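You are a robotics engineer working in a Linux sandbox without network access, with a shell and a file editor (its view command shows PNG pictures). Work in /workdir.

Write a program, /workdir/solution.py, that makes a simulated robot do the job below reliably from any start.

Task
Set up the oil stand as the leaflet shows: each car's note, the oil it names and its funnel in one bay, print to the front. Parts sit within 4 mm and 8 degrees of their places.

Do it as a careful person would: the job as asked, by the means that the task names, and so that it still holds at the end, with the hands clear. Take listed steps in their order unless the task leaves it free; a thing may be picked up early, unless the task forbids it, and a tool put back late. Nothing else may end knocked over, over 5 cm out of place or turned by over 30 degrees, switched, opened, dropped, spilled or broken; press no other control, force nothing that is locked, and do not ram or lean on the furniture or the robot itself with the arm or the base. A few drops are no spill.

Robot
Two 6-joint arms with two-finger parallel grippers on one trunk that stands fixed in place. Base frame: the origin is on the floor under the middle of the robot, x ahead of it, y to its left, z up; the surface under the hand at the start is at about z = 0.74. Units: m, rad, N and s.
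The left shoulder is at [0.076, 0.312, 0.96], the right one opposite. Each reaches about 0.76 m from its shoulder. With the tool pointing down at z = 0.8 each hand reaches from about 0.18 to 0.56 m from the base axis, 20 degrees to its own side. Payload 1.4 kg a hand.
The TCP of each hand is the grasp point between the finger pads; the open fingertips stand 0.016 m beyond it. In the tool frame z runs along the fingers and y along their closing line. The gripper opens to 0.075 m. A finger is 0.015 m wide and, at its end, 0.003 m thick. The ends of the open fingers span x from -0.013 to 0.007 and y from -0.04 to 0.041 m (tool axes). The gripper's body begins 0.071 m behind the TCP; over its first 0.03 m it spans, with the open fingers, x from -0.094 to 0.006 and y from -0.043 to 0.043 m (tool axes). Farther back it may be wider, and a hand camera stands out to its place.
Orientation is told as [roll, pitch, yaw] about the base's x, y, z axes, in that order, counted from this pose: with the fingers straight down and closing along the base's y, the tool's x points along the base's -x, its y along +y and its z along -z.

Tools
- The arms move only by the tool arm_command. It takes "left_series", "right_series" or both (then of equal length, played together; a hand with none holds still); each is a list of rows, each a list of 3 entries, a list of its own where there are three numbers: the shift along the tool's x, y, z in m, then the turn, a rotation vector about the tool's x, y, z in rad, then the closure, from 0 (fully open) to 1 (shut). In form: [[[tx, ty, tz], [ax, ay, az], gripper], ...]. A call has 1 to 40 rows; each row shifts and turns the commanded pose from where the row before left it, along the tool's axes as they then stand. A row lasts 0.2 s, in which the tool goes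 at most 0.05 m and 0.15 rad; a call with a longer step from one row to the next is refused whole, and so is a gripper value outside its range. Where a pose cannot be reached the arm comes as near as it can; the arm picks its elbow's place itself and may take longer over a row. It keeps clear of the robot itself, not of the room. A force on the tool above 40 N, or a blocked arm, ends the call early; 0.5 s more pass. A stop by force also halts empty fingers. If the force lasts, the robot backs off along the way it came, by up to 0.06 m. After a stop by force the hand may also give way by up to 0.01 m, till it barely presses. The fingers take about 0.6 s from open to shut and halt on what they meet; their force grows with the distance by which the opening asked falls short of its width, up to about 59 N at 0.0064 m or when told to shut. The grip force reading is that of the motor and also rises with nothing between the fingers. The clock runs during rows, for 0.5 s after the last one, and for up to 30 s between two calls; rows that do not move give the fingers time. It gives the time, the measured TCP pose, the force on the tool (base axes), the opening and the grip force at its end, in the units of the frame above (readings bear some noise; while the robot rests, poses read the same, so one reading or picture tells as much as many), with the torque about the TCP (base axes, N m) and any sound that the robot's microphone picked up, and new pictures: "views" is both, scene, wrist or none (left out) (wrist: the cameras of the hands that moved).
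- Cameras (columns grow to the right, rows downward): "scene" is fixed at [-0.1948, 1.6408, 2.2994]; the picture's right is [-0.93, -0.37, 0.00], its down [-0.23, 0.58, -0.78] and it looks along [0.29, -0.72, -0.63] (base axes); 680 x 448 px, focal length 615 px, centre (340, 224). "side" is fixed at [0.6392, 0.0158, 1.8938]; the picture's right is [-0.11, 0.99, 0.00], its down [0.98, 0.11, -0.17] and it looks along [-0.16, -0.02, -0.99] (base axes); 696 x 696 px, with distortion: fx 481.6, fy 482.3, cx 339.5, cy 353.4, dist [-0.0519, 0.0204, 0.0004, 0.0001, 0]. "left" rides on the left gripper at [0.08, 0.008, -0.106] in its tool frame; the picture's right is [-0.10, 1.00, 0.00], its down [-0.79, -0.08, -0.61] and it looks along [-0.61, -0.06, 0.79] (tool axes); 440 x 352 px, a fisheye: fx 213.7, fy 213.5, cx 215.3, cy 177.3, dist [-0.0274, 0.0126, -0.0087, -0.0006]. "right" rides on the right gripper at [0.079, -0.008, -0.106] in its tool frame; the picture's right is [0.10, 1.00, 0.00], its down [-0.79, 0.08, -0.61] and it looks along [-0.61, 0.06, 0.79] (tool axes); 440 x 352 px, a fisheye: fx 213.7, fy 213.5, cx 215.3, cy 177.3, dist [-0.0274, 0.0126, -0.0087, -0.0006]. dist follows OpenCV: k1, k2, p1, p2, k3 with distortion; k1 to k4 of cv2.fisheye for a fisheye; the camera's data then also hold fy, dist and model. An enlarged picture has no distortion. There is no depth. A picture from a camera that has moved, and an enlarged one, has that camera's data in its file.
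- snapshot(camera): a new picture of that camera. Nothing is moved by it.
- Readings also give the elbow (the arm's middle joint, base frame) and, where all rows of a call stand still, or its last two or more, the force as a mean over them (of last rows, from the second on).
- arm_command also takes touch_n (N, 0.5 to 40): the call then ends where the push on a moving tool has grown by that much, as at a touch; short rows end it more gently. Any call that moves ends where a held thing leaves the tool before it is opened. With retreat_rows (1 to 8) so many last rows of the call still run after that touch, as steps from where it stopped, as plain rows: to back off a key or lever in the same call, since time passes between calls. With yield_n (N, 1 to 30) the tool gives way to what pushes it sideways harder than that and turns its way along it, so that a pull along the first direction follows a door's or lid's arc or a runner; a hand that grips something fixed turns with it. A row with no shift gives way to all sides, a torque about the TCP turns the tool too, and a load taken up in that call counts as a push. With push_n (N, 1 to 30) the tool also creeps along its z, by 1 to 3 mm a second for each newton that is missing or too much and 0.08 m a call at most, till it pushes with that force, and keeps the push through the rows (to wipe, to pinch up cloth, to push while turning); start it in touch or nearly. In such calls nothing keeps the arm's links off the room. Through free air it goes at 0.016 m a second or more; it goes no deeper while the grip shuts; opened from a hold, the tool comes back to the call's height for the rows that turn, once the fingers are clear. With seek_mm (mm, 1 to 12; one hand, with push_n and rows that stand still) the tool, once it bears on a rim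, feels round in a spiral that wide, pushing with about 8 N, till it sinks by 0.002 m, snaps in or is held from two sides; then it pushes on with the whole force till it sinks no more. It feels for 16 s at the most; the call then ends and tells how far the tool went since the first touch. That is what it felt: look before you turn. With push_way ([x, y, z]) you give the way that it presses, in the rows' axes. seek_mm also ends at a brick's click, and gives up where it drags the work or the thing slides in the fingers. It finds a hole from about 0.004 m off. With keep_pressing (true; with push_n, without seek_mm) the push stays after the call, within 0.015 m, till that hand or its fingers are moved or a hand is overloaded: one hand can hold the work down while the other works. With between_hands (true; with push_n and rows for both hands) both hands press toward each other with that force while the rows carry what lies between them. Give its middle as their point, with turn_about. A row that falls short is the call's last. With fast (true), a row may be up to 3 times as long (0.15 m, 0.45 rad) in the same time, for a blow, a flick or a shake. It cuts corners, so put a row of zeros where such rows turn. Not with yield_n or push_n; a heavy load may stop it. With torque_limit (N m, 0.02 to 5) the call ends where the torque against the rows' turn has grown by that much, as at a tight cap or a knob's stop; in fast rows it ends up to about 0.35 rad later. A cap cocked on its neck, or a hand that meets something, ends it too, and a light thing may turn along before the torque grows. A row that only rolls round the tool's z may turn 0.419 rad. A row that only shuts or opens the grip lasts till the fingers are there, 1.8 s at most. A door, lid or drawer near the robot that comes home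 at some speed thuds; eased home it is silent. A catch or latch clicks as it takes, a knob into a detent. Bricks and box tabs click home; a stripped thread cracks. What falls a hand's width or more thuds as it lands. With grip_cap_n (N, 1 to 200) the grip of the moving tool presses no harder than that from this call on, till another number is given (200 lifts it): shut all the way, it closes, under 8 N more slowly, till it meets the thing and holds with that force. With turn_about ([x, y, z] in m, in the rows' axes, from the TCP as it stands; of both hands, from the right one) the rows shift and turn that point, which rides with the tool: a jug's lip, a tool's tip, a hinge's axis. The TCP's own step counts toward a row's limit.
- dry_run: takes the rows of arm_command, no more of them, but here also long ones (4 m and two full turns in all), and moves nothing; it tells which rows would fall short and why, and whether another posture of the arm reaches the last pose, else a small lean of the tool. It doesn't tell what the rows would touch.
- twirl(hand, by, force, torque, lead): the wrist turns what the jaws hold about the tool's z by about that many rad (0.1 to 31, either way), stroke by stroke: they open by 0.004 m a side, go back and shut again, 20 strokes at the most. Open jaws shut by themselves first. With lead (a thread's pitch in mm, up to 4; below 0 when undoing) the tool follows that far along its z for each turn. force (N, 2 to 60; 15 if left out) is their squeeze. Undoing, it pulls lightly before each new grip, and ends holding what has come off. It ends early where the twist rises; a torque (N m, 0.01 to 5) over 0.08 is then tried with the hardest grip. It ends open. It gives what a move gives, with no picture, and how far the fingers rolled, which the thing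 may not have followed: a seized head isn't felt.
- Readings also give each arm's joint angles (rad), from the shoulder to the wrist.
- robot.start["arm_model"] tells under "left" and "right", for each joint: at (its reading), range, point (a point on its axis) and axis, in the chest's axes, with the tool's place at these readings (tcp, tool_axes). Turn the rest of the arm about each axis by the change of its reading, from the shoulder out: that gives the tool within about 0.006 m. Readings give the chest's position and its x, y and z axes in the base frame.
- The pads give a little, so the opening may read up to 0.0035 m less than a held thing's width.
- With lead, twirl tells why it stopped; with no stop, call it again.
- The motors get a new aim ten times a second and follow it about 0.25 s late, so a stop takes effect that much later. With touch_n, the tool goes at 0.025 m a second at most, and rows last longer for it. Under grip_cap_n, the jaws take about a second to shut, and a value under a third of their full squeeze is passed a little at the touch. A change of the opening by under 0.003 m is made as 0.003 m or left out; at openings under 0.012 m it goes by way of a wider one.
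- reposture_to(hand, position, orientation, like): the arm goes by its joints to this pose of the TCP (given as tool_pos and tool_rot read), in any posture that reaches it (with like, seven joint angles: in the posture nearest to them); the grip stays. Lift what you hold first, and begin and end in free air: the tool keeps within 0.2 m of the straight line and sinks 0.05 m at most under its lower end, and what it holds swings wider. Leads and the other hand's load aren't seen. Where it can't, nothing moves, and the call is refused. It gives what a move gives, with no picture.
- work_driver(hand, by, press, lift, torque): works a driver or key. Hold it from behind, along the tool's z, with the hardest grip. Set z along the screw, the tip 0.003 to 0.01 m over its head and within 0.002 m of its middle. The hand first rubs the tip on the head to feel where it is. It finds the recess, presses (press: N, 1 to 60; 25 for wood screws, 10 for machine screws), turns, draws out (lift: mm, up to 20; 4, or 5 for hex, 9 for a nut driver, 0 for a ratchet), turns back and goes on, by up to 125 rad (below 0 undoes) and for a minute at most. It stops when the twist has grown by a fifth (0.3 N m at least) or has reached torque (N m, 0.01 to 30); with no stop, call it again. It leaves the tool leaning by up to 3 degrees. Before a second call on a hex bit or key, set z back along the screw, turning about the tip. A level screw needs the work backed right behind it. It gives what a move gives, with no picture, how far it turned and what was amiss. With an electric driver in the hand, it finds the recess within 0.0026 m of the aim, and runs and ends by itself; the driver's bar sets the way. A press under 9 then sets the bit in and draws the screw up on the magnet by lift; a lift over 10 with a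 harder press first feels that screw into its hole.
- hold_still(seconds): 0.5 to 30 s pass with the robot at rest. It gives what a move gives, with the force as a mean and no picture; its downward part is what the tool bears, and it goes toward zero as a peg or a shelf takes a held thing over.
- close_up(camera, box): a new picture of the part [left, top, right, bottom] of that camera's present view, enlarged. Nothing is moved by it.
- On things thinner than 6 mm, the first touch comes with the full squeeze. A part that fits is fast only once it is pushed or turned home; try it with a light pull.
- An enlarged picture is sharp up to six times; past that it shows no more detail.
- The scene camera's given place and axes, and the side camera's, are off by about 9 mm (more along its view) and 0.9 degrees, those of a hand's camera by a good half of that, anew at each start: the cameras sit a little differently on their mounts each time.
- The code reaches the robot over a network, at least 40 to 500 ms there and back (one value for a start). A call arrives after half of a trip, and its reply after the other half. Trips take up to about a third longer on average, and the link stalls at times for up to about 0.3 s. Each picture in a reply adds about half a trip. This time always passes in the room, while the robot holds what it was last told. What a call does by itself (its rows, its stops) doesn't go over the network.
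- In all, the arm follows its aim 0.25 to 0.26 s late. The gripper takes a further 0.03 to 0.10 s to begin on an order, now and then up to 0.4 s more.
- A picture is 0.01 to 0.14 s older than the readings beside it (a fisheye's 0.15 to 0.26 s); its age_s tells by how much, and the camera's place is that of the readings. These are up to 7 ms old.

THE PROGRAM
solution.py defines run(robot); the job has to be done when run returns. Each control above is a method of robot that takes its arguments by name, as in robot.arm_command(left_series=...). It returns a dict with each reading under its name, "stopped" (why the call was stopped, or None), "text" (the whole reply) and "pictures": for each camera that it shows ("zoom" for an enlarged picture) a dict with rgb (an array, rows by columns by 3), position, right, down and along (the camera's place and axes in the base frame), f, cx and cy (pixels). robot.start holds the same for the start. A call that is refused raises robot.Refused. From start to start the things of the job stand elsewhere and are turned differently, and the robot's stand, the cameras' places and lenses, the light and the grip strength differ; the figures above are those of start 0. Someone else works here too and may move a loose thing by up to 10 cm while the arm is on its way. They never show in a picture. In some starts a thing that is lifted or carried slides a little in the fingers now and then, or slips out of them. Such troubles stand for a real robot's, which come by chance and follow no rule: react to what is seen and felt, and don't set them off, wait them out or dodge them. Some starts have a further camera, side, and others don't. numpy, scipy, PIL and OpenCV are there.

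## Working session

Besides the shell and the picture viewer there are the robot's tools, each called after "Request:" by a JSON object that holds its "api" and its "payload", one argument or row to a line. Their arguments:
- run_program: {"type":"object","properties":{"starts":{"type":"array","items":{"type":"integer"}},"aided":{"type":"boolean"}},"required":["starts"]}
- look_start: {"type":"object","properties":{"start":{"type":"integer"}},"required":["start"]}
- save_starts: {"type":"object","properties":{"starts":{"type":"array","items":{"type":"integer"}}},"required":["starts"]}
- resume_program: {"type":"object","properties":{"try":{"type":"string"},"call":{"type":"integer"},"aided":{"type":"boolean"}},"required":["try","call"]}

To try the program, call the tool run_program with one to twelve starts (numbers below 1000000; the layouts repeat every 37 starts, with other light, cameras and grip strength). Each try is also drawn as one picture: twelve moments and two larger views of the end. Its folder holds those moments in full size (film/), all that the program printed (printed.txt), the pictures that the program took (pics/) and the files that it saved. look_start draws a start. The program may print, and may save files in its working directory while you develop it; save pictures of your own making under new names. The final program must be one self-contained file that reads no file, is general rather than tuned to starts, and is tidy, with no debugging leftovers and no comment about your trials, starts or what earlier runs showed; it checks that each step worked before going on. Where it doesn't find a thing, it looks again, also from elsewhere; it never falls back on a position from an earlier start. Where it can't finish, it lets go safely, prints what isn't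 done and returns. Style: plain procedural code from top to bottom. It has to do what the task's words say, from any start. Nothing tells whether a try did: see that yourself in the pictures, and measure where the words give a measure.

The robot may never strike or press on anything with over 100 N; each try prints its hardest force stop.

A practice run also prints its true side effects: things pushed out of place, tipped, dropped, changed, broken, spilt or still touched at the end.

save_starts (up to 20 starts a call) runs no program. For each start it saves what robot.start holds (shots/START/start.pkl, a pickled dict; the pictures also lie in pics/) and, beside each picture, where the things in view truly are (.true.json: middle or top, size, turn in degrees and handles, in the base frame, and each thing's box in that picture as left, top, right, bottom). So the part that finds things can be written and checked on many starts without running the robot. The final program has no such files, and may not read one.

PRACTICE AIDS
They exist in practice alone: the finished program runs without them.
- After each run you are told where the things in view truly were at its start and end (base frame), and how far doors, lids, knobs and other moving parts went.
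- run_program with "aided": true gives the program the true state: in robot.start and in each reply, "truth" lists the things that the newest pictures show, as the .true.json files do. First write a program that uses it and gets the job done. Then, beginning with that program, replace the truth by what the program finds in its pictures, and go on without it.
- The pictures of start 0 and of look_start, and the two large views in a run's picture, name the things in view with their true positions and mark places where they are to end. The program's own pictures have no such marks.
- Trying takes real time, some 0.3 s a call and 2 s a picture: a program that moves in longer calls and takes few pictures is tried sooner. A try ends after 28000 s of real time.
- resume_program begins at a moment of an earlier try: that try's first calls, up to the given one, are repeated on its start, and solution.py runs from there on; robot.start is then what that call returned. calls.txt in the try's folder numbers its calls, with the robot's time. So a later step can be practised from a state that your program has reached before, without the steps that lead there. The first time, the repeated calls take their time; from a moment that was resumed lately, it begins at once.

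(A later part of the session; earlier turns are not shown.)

Request:
{"api": "run_program", "payload": {
  "starts": [100,102,104,105],
  "aided": true
}}

```text
start 100: the program ran to its end; ended at 2058 s after 580 calls; force stops 0; side effects: none; picture: runs/037_start100/film.png
truly, at the start (base frame, m): drip tray middle [0.339, 0.02, 0.749], turned -92.0 degrees; funnel rail middle [0.26, -0.057, 0.746], turned -95.0 degrees; orange oil note middle [0.46, 0.215, 0.768], turned -90.0 degrees; small grey oil bottle middle [0.363, 0.244, 0.813], turned 92.0 degrees; small orange funnel middle [0.495, -0.232, 0.76], turned 33.0 degrees; blue oil note middle [0.418, 0.215, 0.768], turned -90.0 degrees; small blue oil bottle middle [0.605, 0.015, 0.813], turned 42.0 degrees; small blue funnel middle [0.58, -0.232, 0.76], turned 33.0 degrees; green oil note middle [0.502, 0.215, 0.768], turned -90.0 degrees; small green oil bottle middle [0.7, -0.348, 0.813], turned 49.0 degrees; small green funnel middle [0.4, -0.232, 0.76], turned 147.0 degrees; measuring glass middle [0.27, -0.446, 0.782], turned -90.0 degrees; measuring glass middle [0.335, -0.446, 0.782], turned -90.0 degrees; measuring glass middle [0.27, -0.378, 0.782], turned -90.0 degrees; measuring glass middle [0.335, -0.378, 0.782], turned -90.0 degrees; yellow timer middle [0.333, -0.565, 0.766], turned -90.0 degrees
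truly, at the end (base frame, m): drip tray middle [0.534, 0.001, 0.759], turned -90.0 degrees; funnel rail middle [0.535, 0.0, 0.854], turned -90.0 degrees; orange oil note middle [0.458, 0.216, 0.768], turned -90.0 degrees; small grey oil bottle middle [0.476, 0.078, 0.823], turned -89.0 degrees; small orange funnel middle [0.535, 0.073, 0.845], turned -90.0 degrees; blue oil note middle [0.416, 0.215, 0.768], turned -90.0 degrees; small blue oil bottle middle [0.546, 0.164, 0.772], turned 79.0 degrees; small blue funnel middle [0.535, -0.005, 0.845], turned -89.0 degrees; green oil note middle [0.504, 0.216, 0.768], turned -90.0 degrees; small green oil bottle middle [0.34, -0.016, 0.813], turned 32.0 degrees; small green funnel middle [0.536, -0.083, 0.845], turned -87.0 degrees; measuring glass middle [0.27, -0.446, 0.782], turned -90.0 degrees; measuring glass middle [0.27, -0.378, 0.782], turned -90.0 degrees; measuring glass middle [0.335, -0.446, 0.782], turned -90.0 degrees; measuring glass middle [0.335, -0.378, 0.782], turned -90.0 degrees; dial thermometer middle [0.337, -0.659, 0.791], turned -90.0 degrees
truly, parts that move: spray bottle trigger turns from 0 (shut) to 20 (open) degrees: -0 at the start, -0 to -0 on the way, -0 at the end
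 [-10.5  77.  123. ] yaw -87 tilt 2
548  1928 watched   grey bottle   m 0.26/0.47/246 at [-10.8  77.3 123.5] r [1.8 0.2 2.1] d [-1.3  0.2  4.3 -2.4  2.1 -0.8] stand 0.57 true [-10.5  77.  123. ] yaw -87 tilt 2
552  1936 hover     grey bottle   miss [2.5 2.  3.1] [-0.1 -0.6  0.2] w 29.2 F [ 1.   0.4 -2.5] g 40
553  1937 in hand   grey bottle   m 0.12/0.28/64 at [ -8.1  73.  112.2] r [-4.4 -0.8  0.1] d [-0.2 -0.1  0.6  0.  -4.4 -0.4] stand 0.62 true [ -7.5  79.  111. ] yaw -89 tilt 1
554  1938 watched   grey bottle   m 0.22/0.43/246 at [ -8.1  79.1 111.7] r [ 0.1 -0.6  0.7] d [-0.3  0.2 -0.6 -0.6  0.1 -0.1] stand 0.62 true [ -7.5  79.  111. ] yaw -89 tilt 1
558  1947 hover     grey bottle   miss [2.2 0.2 0.5] [ 0.  -0.4 -0.1] w 29.2 F [ 0.4  0.1 -2.4] g 41
559  1948 down 1    grey bottle   miss [ 3.9 -2.2 16.5] [-0.9 -1.8 -0.6] w 29.2 F [-0.1  0.4  1.5] g 40
561  1959 down 9    grey bottle   miss [-0.1 -0.2  5.9] [-0.1 -0.   0.1] w 29.2 F [-0.2  0.8 -1.2] g 40
562  1960 bottom    grey bottle   miss [ 0.2 -0.3 -1.1] [-0.2  0.1  0.2] w 29.2 F [-0.8  0.8 -0.2] g 40
563  1961 in hand   grey bottle   m 0.17/0.32/57 at [-10.5  72.1  84.6] r [-6.6  0.1 -2. ] d [ 0.9  0.6 -0.7  2.6 -6.2 -0.2] stand 0.63 true [-9.5 77.  83. ] yaw -89 tilt 0
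564  1962 watched   grey bottle   m 0.25/0.40/214 at [-9.6 78.  83.7] r [-0.  -0.4  0.8] d [ 0.1  0.3  0.3 -0.5  0.2  0.3] stand 0.63 true [-9.5 77.  83. ] yaw -89 tilt 0
569  1970 find      grey bottle   m 0.27/0.48/257 at [-8.9 78.  82.9] r [ 0.1 -0.6  2.5] true [-9.5 78.  83. ] yaw -89 tilt 0
573  1993 find      grey bottle   m 0.20/0.42/314 at [-9. 78. 83.] r [ 0.1 -0.6  2.4] true [-9.5 78.  83. ] yaw -89 tilt 0
576  2019 find      grey bottle   m 0.31/0.44/323 at [-9.9 77.7 83.4] r [ 0.  -0.   1.3] true [-9.5 78.  83. ] yaw -89 tilt 0
579  2042 find      grey bottle   m 0.42/0.53/433 at [-9.2 77.8 83.9] r [ 0.2 -1.   2.8] true [-9.5 78.  83. ] yaw -89 tilt 0
PLAN call 579 blue bottle set w30 cost inf left yaw -0 lean -16 y 0 to [-10.5   0.   10.4   0.    0.    0. ]
SETBACK call 579 the blue bottle could not be set
PLAN call 579 blue bottle set w30 cost inf left yaw -0 lean -16 y 0 to [-10.5   0.   10.4   0.    0.    0. ]
SETBACK call 579 the blue bottle could not be set
PLAN call 579 blue bottle set w30 cost inf left yaw -0 lean -16 y 0 to [-10.5   0.   10.4   0.    0.    0. ]
SETBACK call 579 the blue bottle could not be set
Not done: blue bottle, green bottle, orange note, blue note, green note
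CPU 904 CLOCK 2058 CALLS 580

start 102: the program ran to its end; ended at 1562 s after 337 calls; force stops 0; side effects: none; picture: runs/037_start102/film.png
truly, at the start (base frame, m): drip tray middle [0.318, 0.032, 0.749], turned -90.0 degrees; funnel rail middle [0.22, 0.027, 0.746], turned -74.0 degrees; orange oil note middle [0.41, 0.265, 0.768], turned -90.0 degrees; small grey oil bottle middle [0.536, 0.219, 0.813], turned -41.0 degrees; small orange funnel middle [0.445, -0.182, 0.76], turned 33.0 degrees; blue oil note middle [0.368, 0.265, 0.768], turned -90.0 degrees; small blue oil bottle middle [0.243, 0.213, 0.813], turned -37.0 degrees; small blue funnel middle [0.53, -0.182, 0.76], turned 33.0 degrees; green oil note middle [0.452, 0.265, 0.768], turned -90.0 degrees; small green oil bottle middle [0.604, -0.175, 0.813], turned 93.0 degrees; small green funnel middle [0.35, -0.182, 0.76], turned 147.0 degrees; measuring glass middle [0.285, -0.396, 0.782], turned -90.0 degrees; measuring glass middle [0.22, -0.396, 0.782], turned -90.0 degrees; green flow cup middle [0.359, -0.396, 0.771], turned -90.0 degrees; dial thermometer middle [0.287, -0.609, 0.791], turned -90.0 degrees; measuring glass middle [0.285, -0.328, 0.782], turned -90.0 degrees
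truly, at the end (base frame, m): drip tray middle [0.487, 0.051, 0.759], turned -90.0 degrees; funnel rail middle [0.485, 0.05, 0.854], turned -90.0 degrees; orange oil note middle [0.412, 0.265, 0.768], turned -90.0 degrees; small grey oil bottle middle [0.29, 0.262, 0.765], turned 92.0 degrees; small orange funnel middle [0.485, 0.123, 0.845], turned -89.0 degrees; blue oil note middle [0.37, 0.265, 0.768], turned -90.0 degrees; small blue oil bottle middle [0.243, 0.213, 0.813], turned -37.0 degrees; small blue funnel middle [0.486, 0.045, 0.845], turned -88.0 degrees; green oil note middle [0.452, 0.265, 0.768], turned -90.0 degrees; small green oil bottle middle [0.604, -0.175, 0.813], turned 93.0 degrees; small green funnel middle [0.485, -0.033, 0.845], turned -89.0 degrees; dial thermometer middle [0.287, -0.609, 0.791], turned -90.0 degrees; measuring glass middle [0.22, -0.396, 0.782], turned -90.0 degrees; yellow timer middle [0.283, -0.515, 0.766], turned -90.0 degrees; measuring glass middle [0.285, -0.396, 0.782], turned -90.0 degrees; measuring glass middle [0.22, -0.328, 0.782], turned -90.0 degrees
truly, parts that move: spray bottle trigger turns from 0 (shut) to 20 (open) degrees: -0 at the start, -0 to -0 on the way, -0 at the end
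99
335  1529 find      grey bottle   m 0.10/0.17/29 at [-97.4  43.7  73. ] r [  0.    0.  -38.5] true [-145.5  212.    25. ] yaw 92 tilt 99
335  1529 find      grey bottle   m 0.12/0.19/29 at [-96.7  42.8  73. ] r [ 0.   0.  53.8] true [-145.5  212.    25. ] yaw 92 tilt 99
335  1529 find      grey bottle   m 0.13/0.20/29 at [-96.2  42.4  73. ] r [0.  0.  1.1] true [-145.5  212.    25. ] yaw 92 tilt 99
SETBACK call 335 no free way for the left arm
335  1529 find      grey bottle   m 0.09/0.17/29 at [-97.6  43.9  73. ] r [  0.  -0. 139.] true [-145.5  212.    25. ] yaw 92 tilt 99
335  1529 find      grey bottle   m 0.10/0.37/18 at [-139.9   96.7   73. ] r [ 0.  -0.  65.3] true [-145.5  212.    25. ] yaw 92 tilt 99
SETBACK call 335 no free way for the left arm
SETBACK call 335 the grey bottle is not to be found
337  1561 find      grey bottle   m 0.11/0.17/29 at [-98.4  44.7  73. ] r [  -0.     0.  -174.6] true [-145.5  212.    25. ] yaw 92 tilt 99
337  1561 find      grey bottle   m 0.11/0.17/29 at [-96.7  42.6  73. ] r [0.  0.  5.7] true [-145.5  212.    25. ] yaw 92 tilt 99
337  1561 find      grey bottle   m 0.12/0.19/30 at [-97.3  43.9  73. ] r [ 0.   0.  47.6] true [-145.5  212.    25. ] yaw 92 tilt 99
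337  1561 find      grey bottle   m 0.08/0.37/18 at [-142.2  100.1   73. ] r [   0.     0.  -105.6] true [-145.5  212.    25. ] yaw 92 tilt 99
337  1561 find      grey bottle   m 0.12/0.33/20 at [-141.9   98.9   73. ] r [  0.   -0.  -60.6] true [-145.5  212.    25. ] yaw 92 tilt 99
337  1561 find      grey bottle   m 0.11/0.36/18 at [-140.2   96.8   73. ] r [   0.    0. -116.] true [-145.5  212.    25. ] yaw 92 tilt 99
337  1561 find      grey bottle   m 0.10/0.35/18 at [-140.5   97.2   73. ] r [ 0.  -0.  61.4] true [-145.5  212.    25. ] yaw 92 tilt 99
SETBACK call 337 no free way for the left arm
337  1561 find      grey bottle   m 0.12/0.37/18 at [-141.2   97.9   73. ] r [   0.     0.  -178.1] true [-145.5  212.    25. ] yaw 92 tilt 99
337  1561 find      grey bottle   m 0.11/0.17/29 at [-99.  45.  73.] r [  -0.     0.  -173.7] true [-145.5  212.    25. ] yaw 92 tilt 99
SETBACK call 337 no free way for the left arm
SETBACK call 337 the grey bottle is not to be found
SETBACK call 337 no free way for the left arm
SETBACK call 337 no free way for the left arm
Not done: the left hand is not clear: SETBACK call 337 no free way for the left arm
Not done: grey bottle, blue bottle, green bottle, orange note, blue note, green note
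CPU 3296 CLOCK 1561 CALLS 337

start 104: the program ran to its end; ended at 1513 s after 405 calls; force stops 1, the hardest at 40 N; side effects: none; picture: runs/037_start104/film.png
truly, at the start (base frame, m): drip tray middle [0.36, 0.088, 0.749], turned -84.0 degrees; funnel rail middle [0.265, 0.067, 0.746], turned 91.0 degrees; orange oil note middle [0.46, 0.315, 0.768], turned -90.0 degrees; small grey oil bottle middle [0.609, 0.218, 0.813], turned 83.0 degrees; small orange funnel middle [0.495, -0.132, 0.76], turned 33.0 degrees; blue oil note middle [0.418, 0.315, 0.768], turned -90.0 degrees; small blue oil bottle middle [0.299, 0.263, 0.813], turned -49.0 degrees; small blue funnel middle [0.58, -0.132, 0.76], turned 33.0 degrees; green oil note middle [0.502, 0.315, 0.768], turned -90.0 degrees; small green oil bottle middle [0.718, -0.176, 0.813], turned 4.0 degrees; small green funnel middle [0.4, -0.132, 0.76], turned 147.0 degrees; measuring glass middle [0.27, -0.278, 0.782], turned -90.0 degrees; measuring glass middle [0.335, -0.278, 0.782], turned -90.0 degrees; orange flow cup middle [0.409, -0.278, 0.771], turned -90.0 degrees; red flow cup middle [0.477, -0.278, 0.771], turned -90.0 degrees; measuring glass middle [0.27, -0.346, 0.782], turned -90.0 degrees
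truly, at the end (base frame, m): drip tray middle [0.536, 0.101, 0.759], turned -90.0 degrees; funnel rail middle [0.535, 0.1, 0.854], turned 90.0 degrees; orange oil note middle [0.46, 0.315, 0.768], turned -90.0 degrees; small grey oil bottle middle [0.474, 0.179, 0.823], turned -92.0 degrees; small orange funnel middle [0.535, 0.174, 0.845], turned -89.0 degrees; blue oil note middle [0.418, 0.315, 0.768], turned -90.0 degrees; small blue oil bottle middle [0.475, 0.101, 0.823], turned -91.0 degrees; small blue funnel middle [0.535, 0.095, 0.845], turned -90.0 degrees; green oil note middle [0.502, 0.315, 0.768], turned -90.0 degrees; small green oil bottle middle [0.614, -0.039, 0.769], turned -88.0 degrees; small green funnel middle [0.535, 0.017, 0.845], turned -89.0 degrees; dial thermometer middle [0.337, -0.559, 0.791], turned -90.0 degrees; measuring glass middle [0.27, -0.346, 0.782], turned -90.0 degrees; yellow timer middle [0.333, -0.465, 0.766], turned -90.0 degrees; cup bridge middle [0.263, -0.55, 0.745], turned -90.0 degrees; measuring glass middle [0.335, -0.346, 0.782], turned -90.0 degrees
ver     blue bottle   miss [-0.1  0.7  0.5] [0.1 0.  0. ] w 29.3 F [ 1.  -0.8 -2.4] g 42
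370  1357 in hand   blue bottle   m 0.49/0.70/189 at [-10.6   2.2 109.3] r [0.3 0.1 0.5] d [-0.1 -0.   0.2 -0.1  0.1 -0.2] stand 0.84 true [-10.5   2.  109. ] yaw -90 tilt 0
372  1362 hover     blue bottle   miss [ 0.4 -0.3  0.8] [-0.  -0.   0.2] w 29.3 F [ 2.4 -0.9 -1.8] g 42
373  1364 down 1    blue bottle   miss [-0.7  2.1  4.8] [ 0.1  0.5 -0. ] w 29.3 F [-0.1 -0.4 -1.7] g 42
374  1366 bottom    blue bottle   miss [-1.5  0.1 -0.6] [ 0.2  0.1 -0.2] w 29.3 F [-1.3  0.4  1.2] g 41
375  1367 in hand   blue bottle   m 0.44/0.66/166 at [-10.8   0.5  83.2] r [-0.  -0.3 -0.1] d [ 0.2  0.1 -0.   0.1 -0.3 -0.1] stand 0.82 true [-11.5   1.   83. ] yaw -91 tilt 0
379  1375 find      blue bottle   m 0.56/0.73/190 at [-10.2   0.4  82.7] r [ 0.1 -0.2 -0.1] true [-10.5   1.   83. ] yaw -91 tilt 0
PLAN call 379 green bottle set w30 cost 2.1 right yaw -30 lean 72 y -4 to [-10.5 -78.   10.4   0.    0.    0. ]
383  1391 pre-grasp green bottle  m 0.53/0.56/140 at [ 233.7 -275.9   73.1] r [-0.   0.  92.8] true [ 232.5 -276.    73. ] yaw 4 tilt 0
387  1400 gripped   green bottle  miss [-0.6  1.9 -2.6] [-0.1  0.4 -0.2] w 29.3 F [1.4 0.1 0.7] g 41
   STOP forced drop call 391 green bottle from [  79.2 -173.7  233.2] width 0.0
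SETBACK call 391 the held thing left the tool
396  1425 find      green bottle  m 0.39/0.39/52 at [  91.5 -144.5   73. ] r [   0.     0.  -109.6] true [ 128.5 -139.    29. ] yaw -88 tilt 90
398  1433 find      green bottle  m 0.66/0.66/199 at [ 128.7 -140.3   28.8] r [ 23.  113.4 112.4] true [ 128.5 -139.    29. ] yaw -88 tilt 90
401  1457 find      green bottle  m 0.65/0.65/299 at [ 128.8 -138.7   32.1] r [ 22.7 116.9 107.8] true [ 128.5 -139.    29. ] yaw -88 tilt 90
404  1483 find      green bottle  m 0.67/0.68/299 at [ 129.9 -138.9   27.6] r [ 22.6 113.6 112.5] true [ 128.5 -139.    29. ] yaw -88 tilt 90
PLAN call 404 green bottle set w30 cost inf left yaw -0 lean -16 y 0 to [-10.5 -78.   10.4   0.    0.    0. ]
SETBACK call 404 the green bottle could not be set
PLAN call 404 green bottle set w30 cost inf left yaw -0 lean -16 y 0 to [-10.5 -78.   10.4   0.    0.    0. ]
SETBACK call 404 the green bottle could not be set
PLAN call 404 green bottle set w30 cost inf left yaw -0 lean -16 y 0 to [-10.5 -78.   10.4   0.    0.    0. ]
SETBACK call 404 the green bottle could not be set
Not done: green bottle, orange note, blue note, green note
CPU 437 CLOCK 1512 CALLS 405

start 105: the program ran to its end; ended at 3142 s after 656 calls; force stops 0; side effects: none; picture: runs/037_start105/film.png
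truly, at the start (base frame, m): drip tray middle [0.298, 0.023, 0.749], turned -92.0 degrees; funnel rail middle [0.232, 0.0, 0.746], turned -91.0 degrees; orange oil note middle [0.41, 0.265, 0.768], turned -90.0 degrees; small grey oil bottle middle [0.507, 0.274, 0.813], turned -80.0 degrees; small orange funnel middle [0.445, -0.182, 0.76], turned 33.0 degrees; blue oil note middle [0.368, 0.265, 0.768], turned -90.0 degrees; small blue oil bottle middle [0.299, 0.239, 0.813], turned 22.0 degrees; small blue funnel middle [0.53, -0.182, 0.76], turned 33.0 degrees; green oil note middle [0.452, 0.265, 0.768], turned -90.0 degrees; small green oil bottle middle [0.547, 0.032, 0.813], turned -81.0 degrees; small green funnel middle [0.35, -0.182, 0.76], turned 147.0 degrees; measuring glass middle [0.285, -0.328, 0.782], turned -90.0 degrees; measuring glass middle [0.22, -0.328, 0.782], turned -90.0 degrees; orange flow cup middle [0.359, -0.328, 0.771], turned -90.0 degrees; red flow cup middle [0.427, -0.328, 0.771], turned -90.0 degrees; measuring glass middle [0.285, -0.396, 0.782], turned -90.0 degrees
truly, at the end (base frame, m): drip tray middle [0.486, 0.05, 0.759], turned -90.0 degrees; funnel rail middle [0.495, 0.049, 0.862], turned -95.0 degrees; orange oil note middle [0.412, 0.266, 0.768], turned -90.0 degrees; small grey oil bottle middle [0.269, 0.15, 0.761], turned -103.0 degrees; small orange funnel middle [0.499, 0.123, 0.858], turned -110.0 degrees; blue oil note middle [0.368, 0.265, 0.768], turned -90.0 degrees; small blue oil bottle middle [0.299, 0.239, 0.813], turned 22.0 degrees; small blue funnel middle [0.494, 0.046, 0.853], turned -103.0 degrees; green oil note middle [0.454, 0.266, 0.768], turned -90.0 degrees; small green oil bottle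 middle [0.428, 0.185, 0.785], turned -8.0 degrees; small green funnel middle [0.489, -0.032, 0.848], turned -86.0 degrees; measuring glass middle [0.22, -0.396, 0.782], turned -90.0 degrees; dial thermometer middle [0.287, -0.609, 0.791], turned -90.0 degrees; measuring glass middle [0.285, -0.396, 0.782], turned -90.0 degrees; measuring glass middle [0.22, -0.328, 0.782], turned -90.0 degrees; yellow timer middle [0.283, -0.515, 0.766], turned -90.0 degrees
truly, parts that move: spray bottle trigger turns from 0 (shut) to 20 (open) degrees: -0 at the start, -0 to -0 on the way, -0 at the end
0.19/291 at [ 57.1 149.2 166. ] r [ -28.6  106.  -126.9] true [-166.5  100.    21. ] yaw -103 tilt 90
621  2897 find      grey bottle   m 0.33/0.33/223 at [ 36.3 -10.   99.4] r [  -9.9    8.6 -173.4] true [-166.5  100.    21. ] yaw -103 tilt 90
PLAN call 621 grey bottle set w30 cost 4.5 right yaw 60 lean 32 y 4 to [-10.5  78.   10.4   0.    0.    0. ]
625  2927 pre-grasp grey bottle   m 0.28/0.40/90 at [ 36.2  -7.4 103.7] r [ 4.2  0.6 13.2] true [-166.5  100.    21. ] yaw -103 tilt 90
SETBACK call 625 the grey bottle is not where it was
627  2929 find      grey bottle   m 0.34/0.62/18 at [ 88.  291.4  73. ] r [ -0.   -0.  140.8] true [-166.5  100.    21. ] yaw -103 tilt 90
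630  2942 find      grey bottle   m 0.52/0.56/28 at [ 62.9 -70.5 103.4] r [ -3.1   3.9 136.6] true [-166.5  100.    21. ] yaw -103 tilt 90
632  2954 find      grey bottle   m 0.33/0.38/124 at [ 45.8 -21.7 101.8] r [ -6.7   2.3 158.1] true [-166.5  100.    21. ] yaw -103 tilt 90
PLAN call 632 grey bottle set w30 cost 4.6 right yaw 80 lean 40 y 5 to [-10.5  78.   10.4   0.    0.    0. ]
636  2982 pre-grasp grey bottle   m 0.19/0.38/53 at [ 51.6 -24.   96.8] r [ -1.  -24.4 -13. ] true [-166.5  100.    21. ] yaw -103 tilt 90
SETBACK call 636 the grey bottle is not where it was
638  2984 find      grey bottle   m 0.17/0.31/50 at [ 53.7 -30.9  92.1] r [  5.1 -25.7 -16.4] true [-166.5  100.    21. ] yaw -103 tilt 90
640  2990 find      grey bottle   m 0.25/0.25/111 at [ 40.3 -75.6 104.4] r [ -3.1   3.8 -89. ] true [-166.5  100.    21. ] yaw -103 tilt 90
643  3009 find      grey bottle   m 0.23/0.24/411 at [ 38.5 -80.6 100.2] r [ 7.6  1.8 25.4] true [-166.5  100.    21. ] yaw -103 tilt 90
646  3028 find      grey bottle   m 0.25/0.25/495 at [ 34.3 -67.6 100.6] r [0.7 4.  0.5] true [-166.5  100.    21. ] yaw -103 tilt 90
649  3052 find      grey bottle   m 0.25/0.26/491 at [ 31.3 -62.3 102.4] r [-3.6  1.6  4.8] true [-166.5  100.    21. ] yaw -103 tilt 90
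652  3080 find      grey bottle   m 0.25/0.25/490 at [ 35.5 -68.7  99.7] r [ 0.8  4.8 -0.7] true [-166.5  100.    21. ] yaw -103 tilt 90
655  3113 find      grey bottle   m 0.29/0.31/192 at [ 40.8 -63.1  96.3] r [ 11.7  -2.5 176.1] true [-166.5  100.    21. ] yaw -103 tilt 90
PLAN call 655 grey bottle set w30 cost inf left yaw -0 lean -16 y 0 to [-10.5  78.   10.4   0.    0.    0. ]
SETBACK call 655 the grey bottle could not be set
Not done: grey bottle, blue bottle, green bottle, orange note, blue note, green note
CPU 1590 CLOCK 3142 CALLS 656
```

```bash
cd /workdir; for s in 100 102 104 105; do echo "== $s"; ./pr 037_start$s 'PLAN|SETB|MOVED|STOP|DONE|Error' | uniq | cut -c1-150 | awk '!/no free way/ || n++<2' | head -70; done
```

```text
== 100
PLAN drops {'drip tray': [13], 'funnel rail': [24], 'orange funnel': [13], 'blue funnel': [40], 'grey bottle': [29], 'blue bottle': [30], 'orange note
SETBACK call 24 the right arm ended early: out of reach
PLAN call 28 drip tray set w2 cost 1.4 right yaw 90 lean 25 y -29 to [49.5 0 11.7 0 -3 0.]
 STOP forced drop call 41 drip tray from [-106 24.6 107.7] width 0.0
SETBACK call 41 the held thing left the tool
PLAN call 51 drip tray set w2 cost 1.6 left yaw -90 lean 15 y 39 to [49.5 0 11.7 0 -3 0.]
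PLAN call 79 funnel rail set w40 cost 0.7 left yaw -90 lean 40 y 9 to [49.5 0 108.9 0 -4 0.]
 STOP forced drop call 90 funnel rail from [35.9 0.1 168.6] width 0.0
SETBACK call 90 the held thing left the tool
PLAN call 104 funnel rail set w40 cost 0.7 right yaw 90 lean 45 y -19 to [49.5 0 108.4 0 0 0.]
PLAN call 135 orange funnel set w56 cost 2.2 right yaw 100 lean 85 y 12 to [49.5 78 33 0 0 -60.]
SETBACK call 138 the orange funnel is not where it was
PLAN call 140 orange funnel set w56 cost 3.2 right yaw 105 lean 90 y 12 to [49.5 78 33 0 0 -60.]
MOVED 147 small orange funnel [9.5 -232 20.] 33.0 at 146 -> [9.5 -232 21.] 28.0 81
MOVED 150 small blue funnel [94.5 -232 20.] 33.0 at 149 -> [132.5 -228 13.] 11.0 81
 STOP forced drop call 151 orange funnel from [-1.9 -172.4 117.8] width 0.0
SETBACK call 151 the held thing left the tool
 print('PLAN call %d %s %s w%.0f cost %.1f'%(DBG.calls,t.name,k,m.hold.width*1e3,m.cost),m.arm.hand,'yaw %.0f lean %.0f y %.0f'%(np.degrees(np.arctan2
PLAN call 160 orange funnel set w66 cost 4.5 right yaw -155 lean nan y -10 to [49.5 78 33 0 0 150.]
SETBACK call 163 the orange funnel is not where it was
PLAN call 167 orange funnel set w66 cost 5.3 right yaw -155 lean nan y -10 to [49.5 78 33 0 0 150.]
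SETBACK call 175 the fingers missed the orange funnel
PLAN call 184 orange funnel set w56 cost 3.6 right yaw -130 lean 90 y -9 to [49.5 78 33 0 0 120.]
PLAN call 219 orange funnel twist w56 cost 0.5 left yaw -85 lean 55 y -9 to [49.5 78 33 0 0 0.]
PLAN call 244 blue bottle stop w30 cost 4.4 right yaw -80 lean 48 y -6 to [-145 -15 0 0 0 90.]
 STOP forced drop call 256 blue bottle from [-50.4 198.3 219.7] width 0.0
SETBACK call 256 the held thing left the tool
PLAN call 272 blue funnel set w56 cost 1.9 right yaw 115 lean 65 y 9 to [49.5 0 33 0 0 -60.]
SETBACK call 276 the blue funnel is not where it was
PLAN call 288 green bottle stop w30 cost 4.0 right yaw -140 lean 48 y -4 to [-145 -15 0 0 0 120.]
PLAN call 320 blue funnel set w56 cost 2.8 right yaw -125 lean 80 y -9 to [49.5 0 33 0 0 150.]
 STOP forced drop call 333 blue funnel from [48.7 4.2 213.4] width 0.0
SETBACK call 333 the held thing left the tool
PLAN call 345 blue funnel stop w18 cost 7.6 right yaw -160 lean nan y -3 to [-233.1 24.4 4.4 -47.3 -81.8 -96.6]
PLAN call 375 blue funnel set w56 cost 2.2 left yaw -135 lean 50 y -6 to [49.5 0 33 0 0 60.]
SETBACK call 377 the left arm ended early: out of reach
PLAN call 381 blue funnel set w56 cost 2.9 left yaw -130 lean 50 y -6 to [49.5 0 33 0 0 60.]
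PLAN call 409 blue funnel twist w56 cost 2.4 left yaw -45 lean 35 y -4 to [49.5 0 33 0 0 0.]
PLAN call 427 green funnel set w56 cost 2.2 right yaw -115 lean -70 y 11 to [49.5 -78 33 0 0 30.]
PLAN call 458 green funnel twist w56 cost 0.3 right yaw 50 lean 40 y 5 to [49.5 -78 33 0 0 0.]
SETBACK call 481 a part has left its place
PLAN call 481 orange funnel twist w56 cost 0.2 left yaw -45 lean 30 y -3 to [49.5 78 33 0 0 0.]
PLAN call 501 grey bottle set w30 cost 1.1 left yaw -140 lean -8 y 1 to [-10.5 78 10.4 0 0 0.]
 STOP forced drop call 512 grey bottle from [-127.5 205.1 158.7] width 0.0
SETBACK call 512 the held thing left the tool
PLAN call 534 grey bottle set w30 cost 1.2 left yaw -80 lean 72 y -8 to [-10.5 78 10.4 0 0 0.]
PLAN call 579 blue bottle set w30 cost inf left yaw -0 lean -16 y 0 to [-10.5 0 10.4 0 0 0.]
SETBACK call 579 the blue bottle could not be set
PLAN call 579 blue bottle set w30 cost inf left yaw -0 lean -16 y 0 to [-10.5 0 10.4 0 0 0.]
SETBACK call 579 the blue bottle could not be set
PLAN call 579 blue bottle set w30 cost inf left yaw -0 lean -16 y 0 to [-10.5 0 10.4 0 0 0.]
SETBACK call 579 the blue bottle could not be set
== 102
PLAN drops {'orange funnel': [35], 'grey bottle': [20], 'green bottle': [34], 'blue note': [22]}
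PLAN call 29 drip tray set w2 cost 0.4 left yaw -90 lean 5 y -1 to [49.5 0 10.4 0 0 0.]
PLAN call 51 funnel rail set w40 cost 1.4 right yaw 90 lean 45 y -39 to [49.5 0 108.4 0 0 0.]
PLAN call 75 orange funnel set w56 cost 2.1 right yaw 100 lean 85 y 12 to [49.5 78 33 0 0 -60.]
 STOP forced drop call 85 orange funnel from [30 -133.6 185.5] width 0.0
SETBACK call 85 the held thing left the tool
PLAN call 98 orange funnel set w56 cost 1.9 left yaw -90 lean 85 y -12 to [49.5 78 33 0 0 30.]
MOVED 106 small orange funnel [-62.5 -125 27.] -11.0 at 105 -> [-61.5 -126 26.] -6.0 68
PLAN call 130 orange funnel twist w56 cost 0.2 left yaw -45 lean 25 y -2 to [49.5 78 33 0 0 0.]
PLAN call 146 blue funnel set w56 cost 1.1 right yaw 110 lean 55 y 8 to [49.5 0 33 0 0 -30.]
PLAN call 189 blue funnel twist w56 cost 0.3 right yaw 45 lean 35 y 4 to [49.5 0 33 0 0 0.]
PLAN call 205 green funnel set w56 cost 1.5 right yaw -110 lean -70 y 11 to [49.5 -78 33 0 0 30.]
PLAN call 228 green funnel twist w56 cost 0.3 left yaw -60 lean 30 y -4 to [49.5 -78 33 0 0 0.]
SETBACK call 232 the green funnel is not where it was
PLAN call 237 green funnel twist w56 cost 0.4 right yaw 45 lean 30 y 3 to [49.5 -78 33 0 0 0.]
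PLAN call 260 grey bottle set w30 cost 0.4 left yaw -20 lean 24 y -1 to [-10.5 78 10.4 0 0 0.]
 STOP forced drop call 271 grey bottle from [-34.3 184 216.8] width 0.0
SETBACK call 271 the held thing left the tool
SETBACK call 297 the grey bottle is not to be found
PLAN call 312 grey bottle stop w58 cost 7.8 left yaw 180 lean -90 y -0 to [-190 -136 21 -69.3 69.3 69.3]
SETBACK call 315 the grey bottle is not where it was
SETBACK call 317 no free way for the left arm
SETBACK call 317 the grey bottle is not to be found
SETBACK call 319 no free way for the left arm
SETBACK call 319 the grey bottle is not to be found
SETBACK call 321 the grey bottle is not to be found
PLAN call 321 grey bottle stop w58 cost 8.2 left yaw 180 lean -90 y -0 to [-190 -136 21 -69.3 69.3 69.3]
SETBACK call 324 the grey bottle is not to be found
SETBACK call 326 the grey bottle is not to be found
SETBACK call 328 the grey bottle is not to be found
PLAN call 328 grey bottle stop w58 cost 9.2 left yaw 180 lean -90 y -0 to [-190 -136 21 -69.3 69.3 69.3]
SETBACK call 331 the grey bottle is not where it was
SETBACK call 333 the grey bottle is not to be found
SETBACK call 335 the grey bottle is not to be found
SETBACK call 337 the grey bottle is not to be found
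== 104
PLAN drops {'orange funnel': [25], 'blue funnel': [8], 'green bottle': [30], 'orange note': [13]}
PLAN call 27 drip tray set w2 cost 0.5 left yaw -90 lean 5 y -1 to [49.5 0 10.4 0 0 0.]
PLAN call 53 funnel rail set w40 cost 0.6 left yaw -90 lean 25 y -1 to [49.5 0 108.9 0 -4 0.]
PLAN call 79 orange funnel set w56 cost 2.3 right yaw 100 lean 85 y 12 to [49.5 78 33 0 0 -60.]
 STOP forced drop call 90 orange funnel from [-12.8 -137.2 152.8] width 0.0
SETBACK call 90 the held thing left the tool
PLAN call 99 orange funnel set w66 cost 2.1 right yaw -15 lean 80 y -8 to [49.5 78 33 0 0 30.]
PLAN call 128 orange funnel twist w56 cost 0.2 left yaw -45 lean 35 y -4 to [49.5 78 33 0 0 0.]
PLAN call 146 blue funnel set w56 cost 1.1 right yaw 105 lean 60 y 9 to [49.5 0 33 0 0 -30.]
 STOP forced drop call 159 blue funnel from [99.4 -222.5 116.9] width 0.0
SETBACK call 159 the held thing left the tool
PLAN call 174 blue funnel stop w66 cost 8.5 right yaw 25 lean -80 y -10 to [-147.1 125.5 4.4 68 -52.2 61.6]
MOVED 178 small blue funnel [122.5 -187 14.] 22.0 at 177 -> [116.5 -190 16.] 22.0 81
MOVED 179 small blue funnel [116.5 -190 16.] 22.0 at 178 -> [123.5 -188 14.] 22.0 81
 STOP call 179 stopped in row 11 (right hand): the force on the tool passed its limit at 40 N (the readings are from after the stop); the commanded po
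SETBACK call 179 the right arm ended early: stopped in row 11 (right hand): the force on the tool passed its limit at 40 N (the readings are from afte
MOVED 182 small blue funnel [121.5 -188 14.] 23.0 at 181 -> [108.5 -194 17.] 30.0 81
PLAN call 185 blue funnel set w66 cost 4.8 right yaw -165 lean 80 y -8 to [49.5 0 33 -0 -0 -150.]
PLAN call 218 blue funnel twist w56 cost 3.2 left yaw 70 lean 30 y 4 to [49.5 0 33 0 0 -40.5]
PLAN call 235 blue funnel twist w56 cost 0.4 right yaw 65 lean 45 y 6 to [49.5 0 33 0 0 0.]
PLAN call 254 green funnel set w56 cost 2.5 right yaw -110 lean -65 y 11 to [49.5 -78 33 0 0 30.]
PLAN call 286 green funnel twist w56 cost 0.4 right yaw 45 lean 40 y 4 to [49.5 -78 33 0 0 0.]
PLAN call 310 grey bottle stop w30 cost 4.0 left yaw 130 lean 40 y 4 to [-190 -15 0 -0 -0 -120.]
 STOP call 321 stopped in row 8 (left hand): the held thing left the tool; the commanded pose is now the measured one
SETBACK call 321 the left arm ended early: stopped in row 8 (left hand): the held thing left the tool; the commanded pose is now the measured one
PLAN call 330 grey bottle set w30 cost 0.4 left yaw 40 lean 32 y 3 to [-10.5 78 10.4 0 0 0.]
PLAN call 356 blue bottle set w30 cost 0.4 left yaw 10 lean 24 y 1 to [-10.5 0 10.4 0 0 0.]
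PLAN call 379 green bottle set w30 cost 2.1 right yaw -30 lean 72 y -4 to [-10.5 -78 10.4 0 0 0.]
 STOP forced drop call 391 green bottle from [79.2 -173.7 233.2] width 0.0
SETBACK call 391 the held thing left the tool
PLAN call 404 green bottle set w30 cost inf left yaw -0 lean -16 y 0 to [-10.5 -78 10.4 0 0 0.]
SETBACK call 404 the green bottle could not be set
PLAN call 404 green bottle set w30 cost inf left yaw -0 lean -16 y 0 to [-10.5 -78 10.4 0 0 0.]
SETBACK call 404 the green bottle could not be set
PLAN call 404 green bottle set w30 cost inf left yaw -0 lean -16 y 0 to [-10.5 -78 10.4 0 0 0.]
SETBACK call 404 the green bottle could not be set
== 105
PLAN drops {'orange funnel': [57], 'blue funnel': [6], 'green funnel': [39], 'blue bottle': [14], 'green bottle': [32]}
PLAN call 29 drip tray set w2 cost 0.3 left yaw -90 lean 5 y -1 to [49.5 0 10.4 0 0 0.]
PLAN call 53 funnel rail set w40 cost 0.9 left yaw -90 lean 30 y -1 to [49.5 0 108.4 0 0 0.]
PLAN call 78 orange funnel set w56 cost 2.2 right yaw 100 lean 85 y 12 to [49.5 78 33 0 0 -60.]
 STOP forced drop call 92 orange funnel from [46 75.2 215.] width 0.5
SETBACK call 92 the held thing left the tool
PLAN call 104 orange funnel twist w56 cost 0.5 left yaw 45 lean 40 y 4 to [49.5 78 33 0 0 0.]
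PLAN call 123 orange funnel twist w56 cost 0.2 left yaw -55 lean 30 y -3 to [49.5 78 33 0 0 0.]
PLAN call 140 blue funnel set w56 cost 0.9 right yaw 105 lean 55 y 8 to [49.5 0 33 0 0 -30.]
 STOP forced drop call 152 blue funnel from [91.9 -226.4 55.9] width 0.0
SETBACK call 152 the held thing left the tool
PLAN call 161 blue funnel set w56 cost 1.5 right yaw -75 lean -50 y 10 to [49.5 0 33 0 0 0.]
PLAN call 192 green bottle stop w30 cost 4.4 right yaw 80 lean 64 y 8 to [-190 -15 0 0 0 30.]
MOVED 205 small orange funnel [49.5 74 105.] -92.0 at 204 -> [49.5 75 104.] -99.0 5
 STOP forced drop call 206 green bottle from [-27.7 8.7 350.] width 0.0
SETBACK call 206 the held thing left the tool
PLAN call 220 green funnel set w56 cost 1.5 right yaw -110 lean -70 y 11 to [49.5 -78 33 0 0 30.]
 STOP forced drop call 232 green funnel from [36.6 -227.8 139.3] width 0.0
SETBACK call 232 the held thing left the tool
PLAN call 243 green funnel set w66 cost 4.0 right yaw 155 lean -30 y -8 to [49.5 -78 33 0 0 120.]
SETBACK call 246 the green funnel is not where it was
PLAN call 250 green funnel set w66 cost 5.2 right yaw 155 lean -30 y -8 to [49.5 -78 33 0 0 120.]
PLAN call 281 green funnel twist w56 cost 2.0 left yaw -100 lean 40 y -6 to [49.5 -78 33 0 0 0.]
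SETBACK call 312 a part has left its place
PLAN call 312 orange funnel twist w56 cost 0.2 left yaw -50 lean 35 y -4 to [49.5 78 33 0 0 0.]
SETBACK call 342 a part has left its place
PLAN call 342 orange funnel twist w56 cost 0.2 left yaw -45 lean 30 y -3 to [49.5 78 33 0 0 0.]
PLAN call 375 grey bottle set w30 cost 2.2 left yaw -20 lean 16 y -1 to [-10.5 78 10.4 0 0 0.]
MOVED 387 small orange funnel [49.5 72 105.] -91.0 at 386 -> [51.5 74 106.] -96.0 10
MOVED 387 small green oil bottle [6.5 137 45.] 6.0 at 386 -> [7.5 139 44.] 12.0 103
PLAN call 431 green bottle stop w30 cost 8.2 left yaw 180 lean -75 y -0 to [-228 -80.8 21 -46.7 80.9 46.7]
SETBACK call 434 the green bottle is not where it was
PLAN call 440 green bottle stop w58 cost 8.6 left yaw 180 lean -60 y -0 to [-228 -125.8 21 -46.7 80.9 46.7]
MOVED 447 small grey oil bottle [-20.5 93 89.] -87.0 at 446 -> [-31.5 92 93.] -83.0 27
SETBACK call 447 no free way for the left arm
MOVED 449 funnel rail [49.5 -0 114.] -90.0 at 448 -> [49.5 -0 118.] -90.0 4
MOVED 449 small grey oil bottle [-31.5 92 93.] -83.0 at 448 -> [-40.5 92 95.] -82.0 20
MOVED 449 small orange funnel [50.5 73 105.] -105.0 at 448 -> [49.5 73 111.] -105.0 3
MOVED 449 small blue funnel [49.5 -5 105.] -95.0 at 448 -> [48.5 -4 109.] -95.0 5
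SETBACK call 449 no free way for the left arm
MOVED 450 funnel rail [49.5 -0 118.] -90.0 at 449 -> [48.5 -0 126.] -89.0 6
MOVED 450 small grey oil bottle [-40.5 92 95.] -82.0 at 449 -> [-47.5 92 95.] -81.0 14
MOVED 450 small orange funnel [49.5 73 111.] -105.0 at 449 -> [47.5 73 123.] -104.0 5
MOVED 450 small blue funnel [48.5 -4 109.] -95.0 at 449 -> [47.5 -4 116.] -95.0 7
MOVED 451 funnel rail [48.5 -0 126.] -89.0 at 450 -> [59.5 -1 123.] -95.0 4
MOVED 451 small grey oil bottle [-47.5 92 95.] -81.0 at 450 -> [-162.5 96 28.] -94.0 88
MOVED 451 small orange funnel [47.5 73 123.] -104.0 at 450 -> [63.5 73 118.] -110.0 6
MOVED 451 small blue funnel [47.5 -4 116.] -95.0 at 450 -> [58.5 -4 113.] -103.0 6
MOVED 451 small green funnel [49.5 -82 109.] -82.0 at 450 -> [53.5 -82 108.] -86.0 4
MOVED 452 small grey oil bottle [-162.5 96 28.] -94.0 at 451 -> [-166.5 100 21.] -103.0 90
MOVED 453 orange oil note [-27.5 216 28.] -90.0 at 452 -> [-23.5 216 28.] -90.0 7
SETBACK call 469 the right arm ended early: out of reach
SETBACK call 477 the green bottle is not to be found
SETBACK call 502 the green bottle is not to be found
SETBACK call 527 the green bottle is not to be found
PLAN call 527 grey bottle set w30 cost 3.7 right yaw -0 lean 90 y 0 to [-10.5 78 10.4 0 0 0.]
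SETBACK call 530 the grey bottle is not where it was
SETBACK call 553 the grey bottle is not to be found
SETBACK call 577 the grey bottle is not to be found
SETBACK call 600 the grey bottle is not to be found
PLAN call 600 grey bottle set w30 cost 4.7 left yaw -20 lean 80 y -3 to [-10.5 78 10.4 0 0 0.]
SETBACK call 606 the fingers missed the grey bottle
PLAN call 621 grey bottle set w30 cost 4.5 right yaw 60 lean 32 y 4 to [-10.5 78 10.4 0 0 0.]
SETBACK call 625 the grey bottle is not where it was
PLAN call 632 grey bottle set w30 cost 4.6 right yaw 80 lean 40 y 5 to [-10.5 78 10.4 0 0 0.]
SETBACK call 636 the grey bottle is not where it was
PLAN call 655 grey bottle set w30 cost inf left yaw -0 lean -16 y 0 to [-10.5 78 10.4 0 0 0.]
SETBACK call 655 the grey bottle could not be set
```

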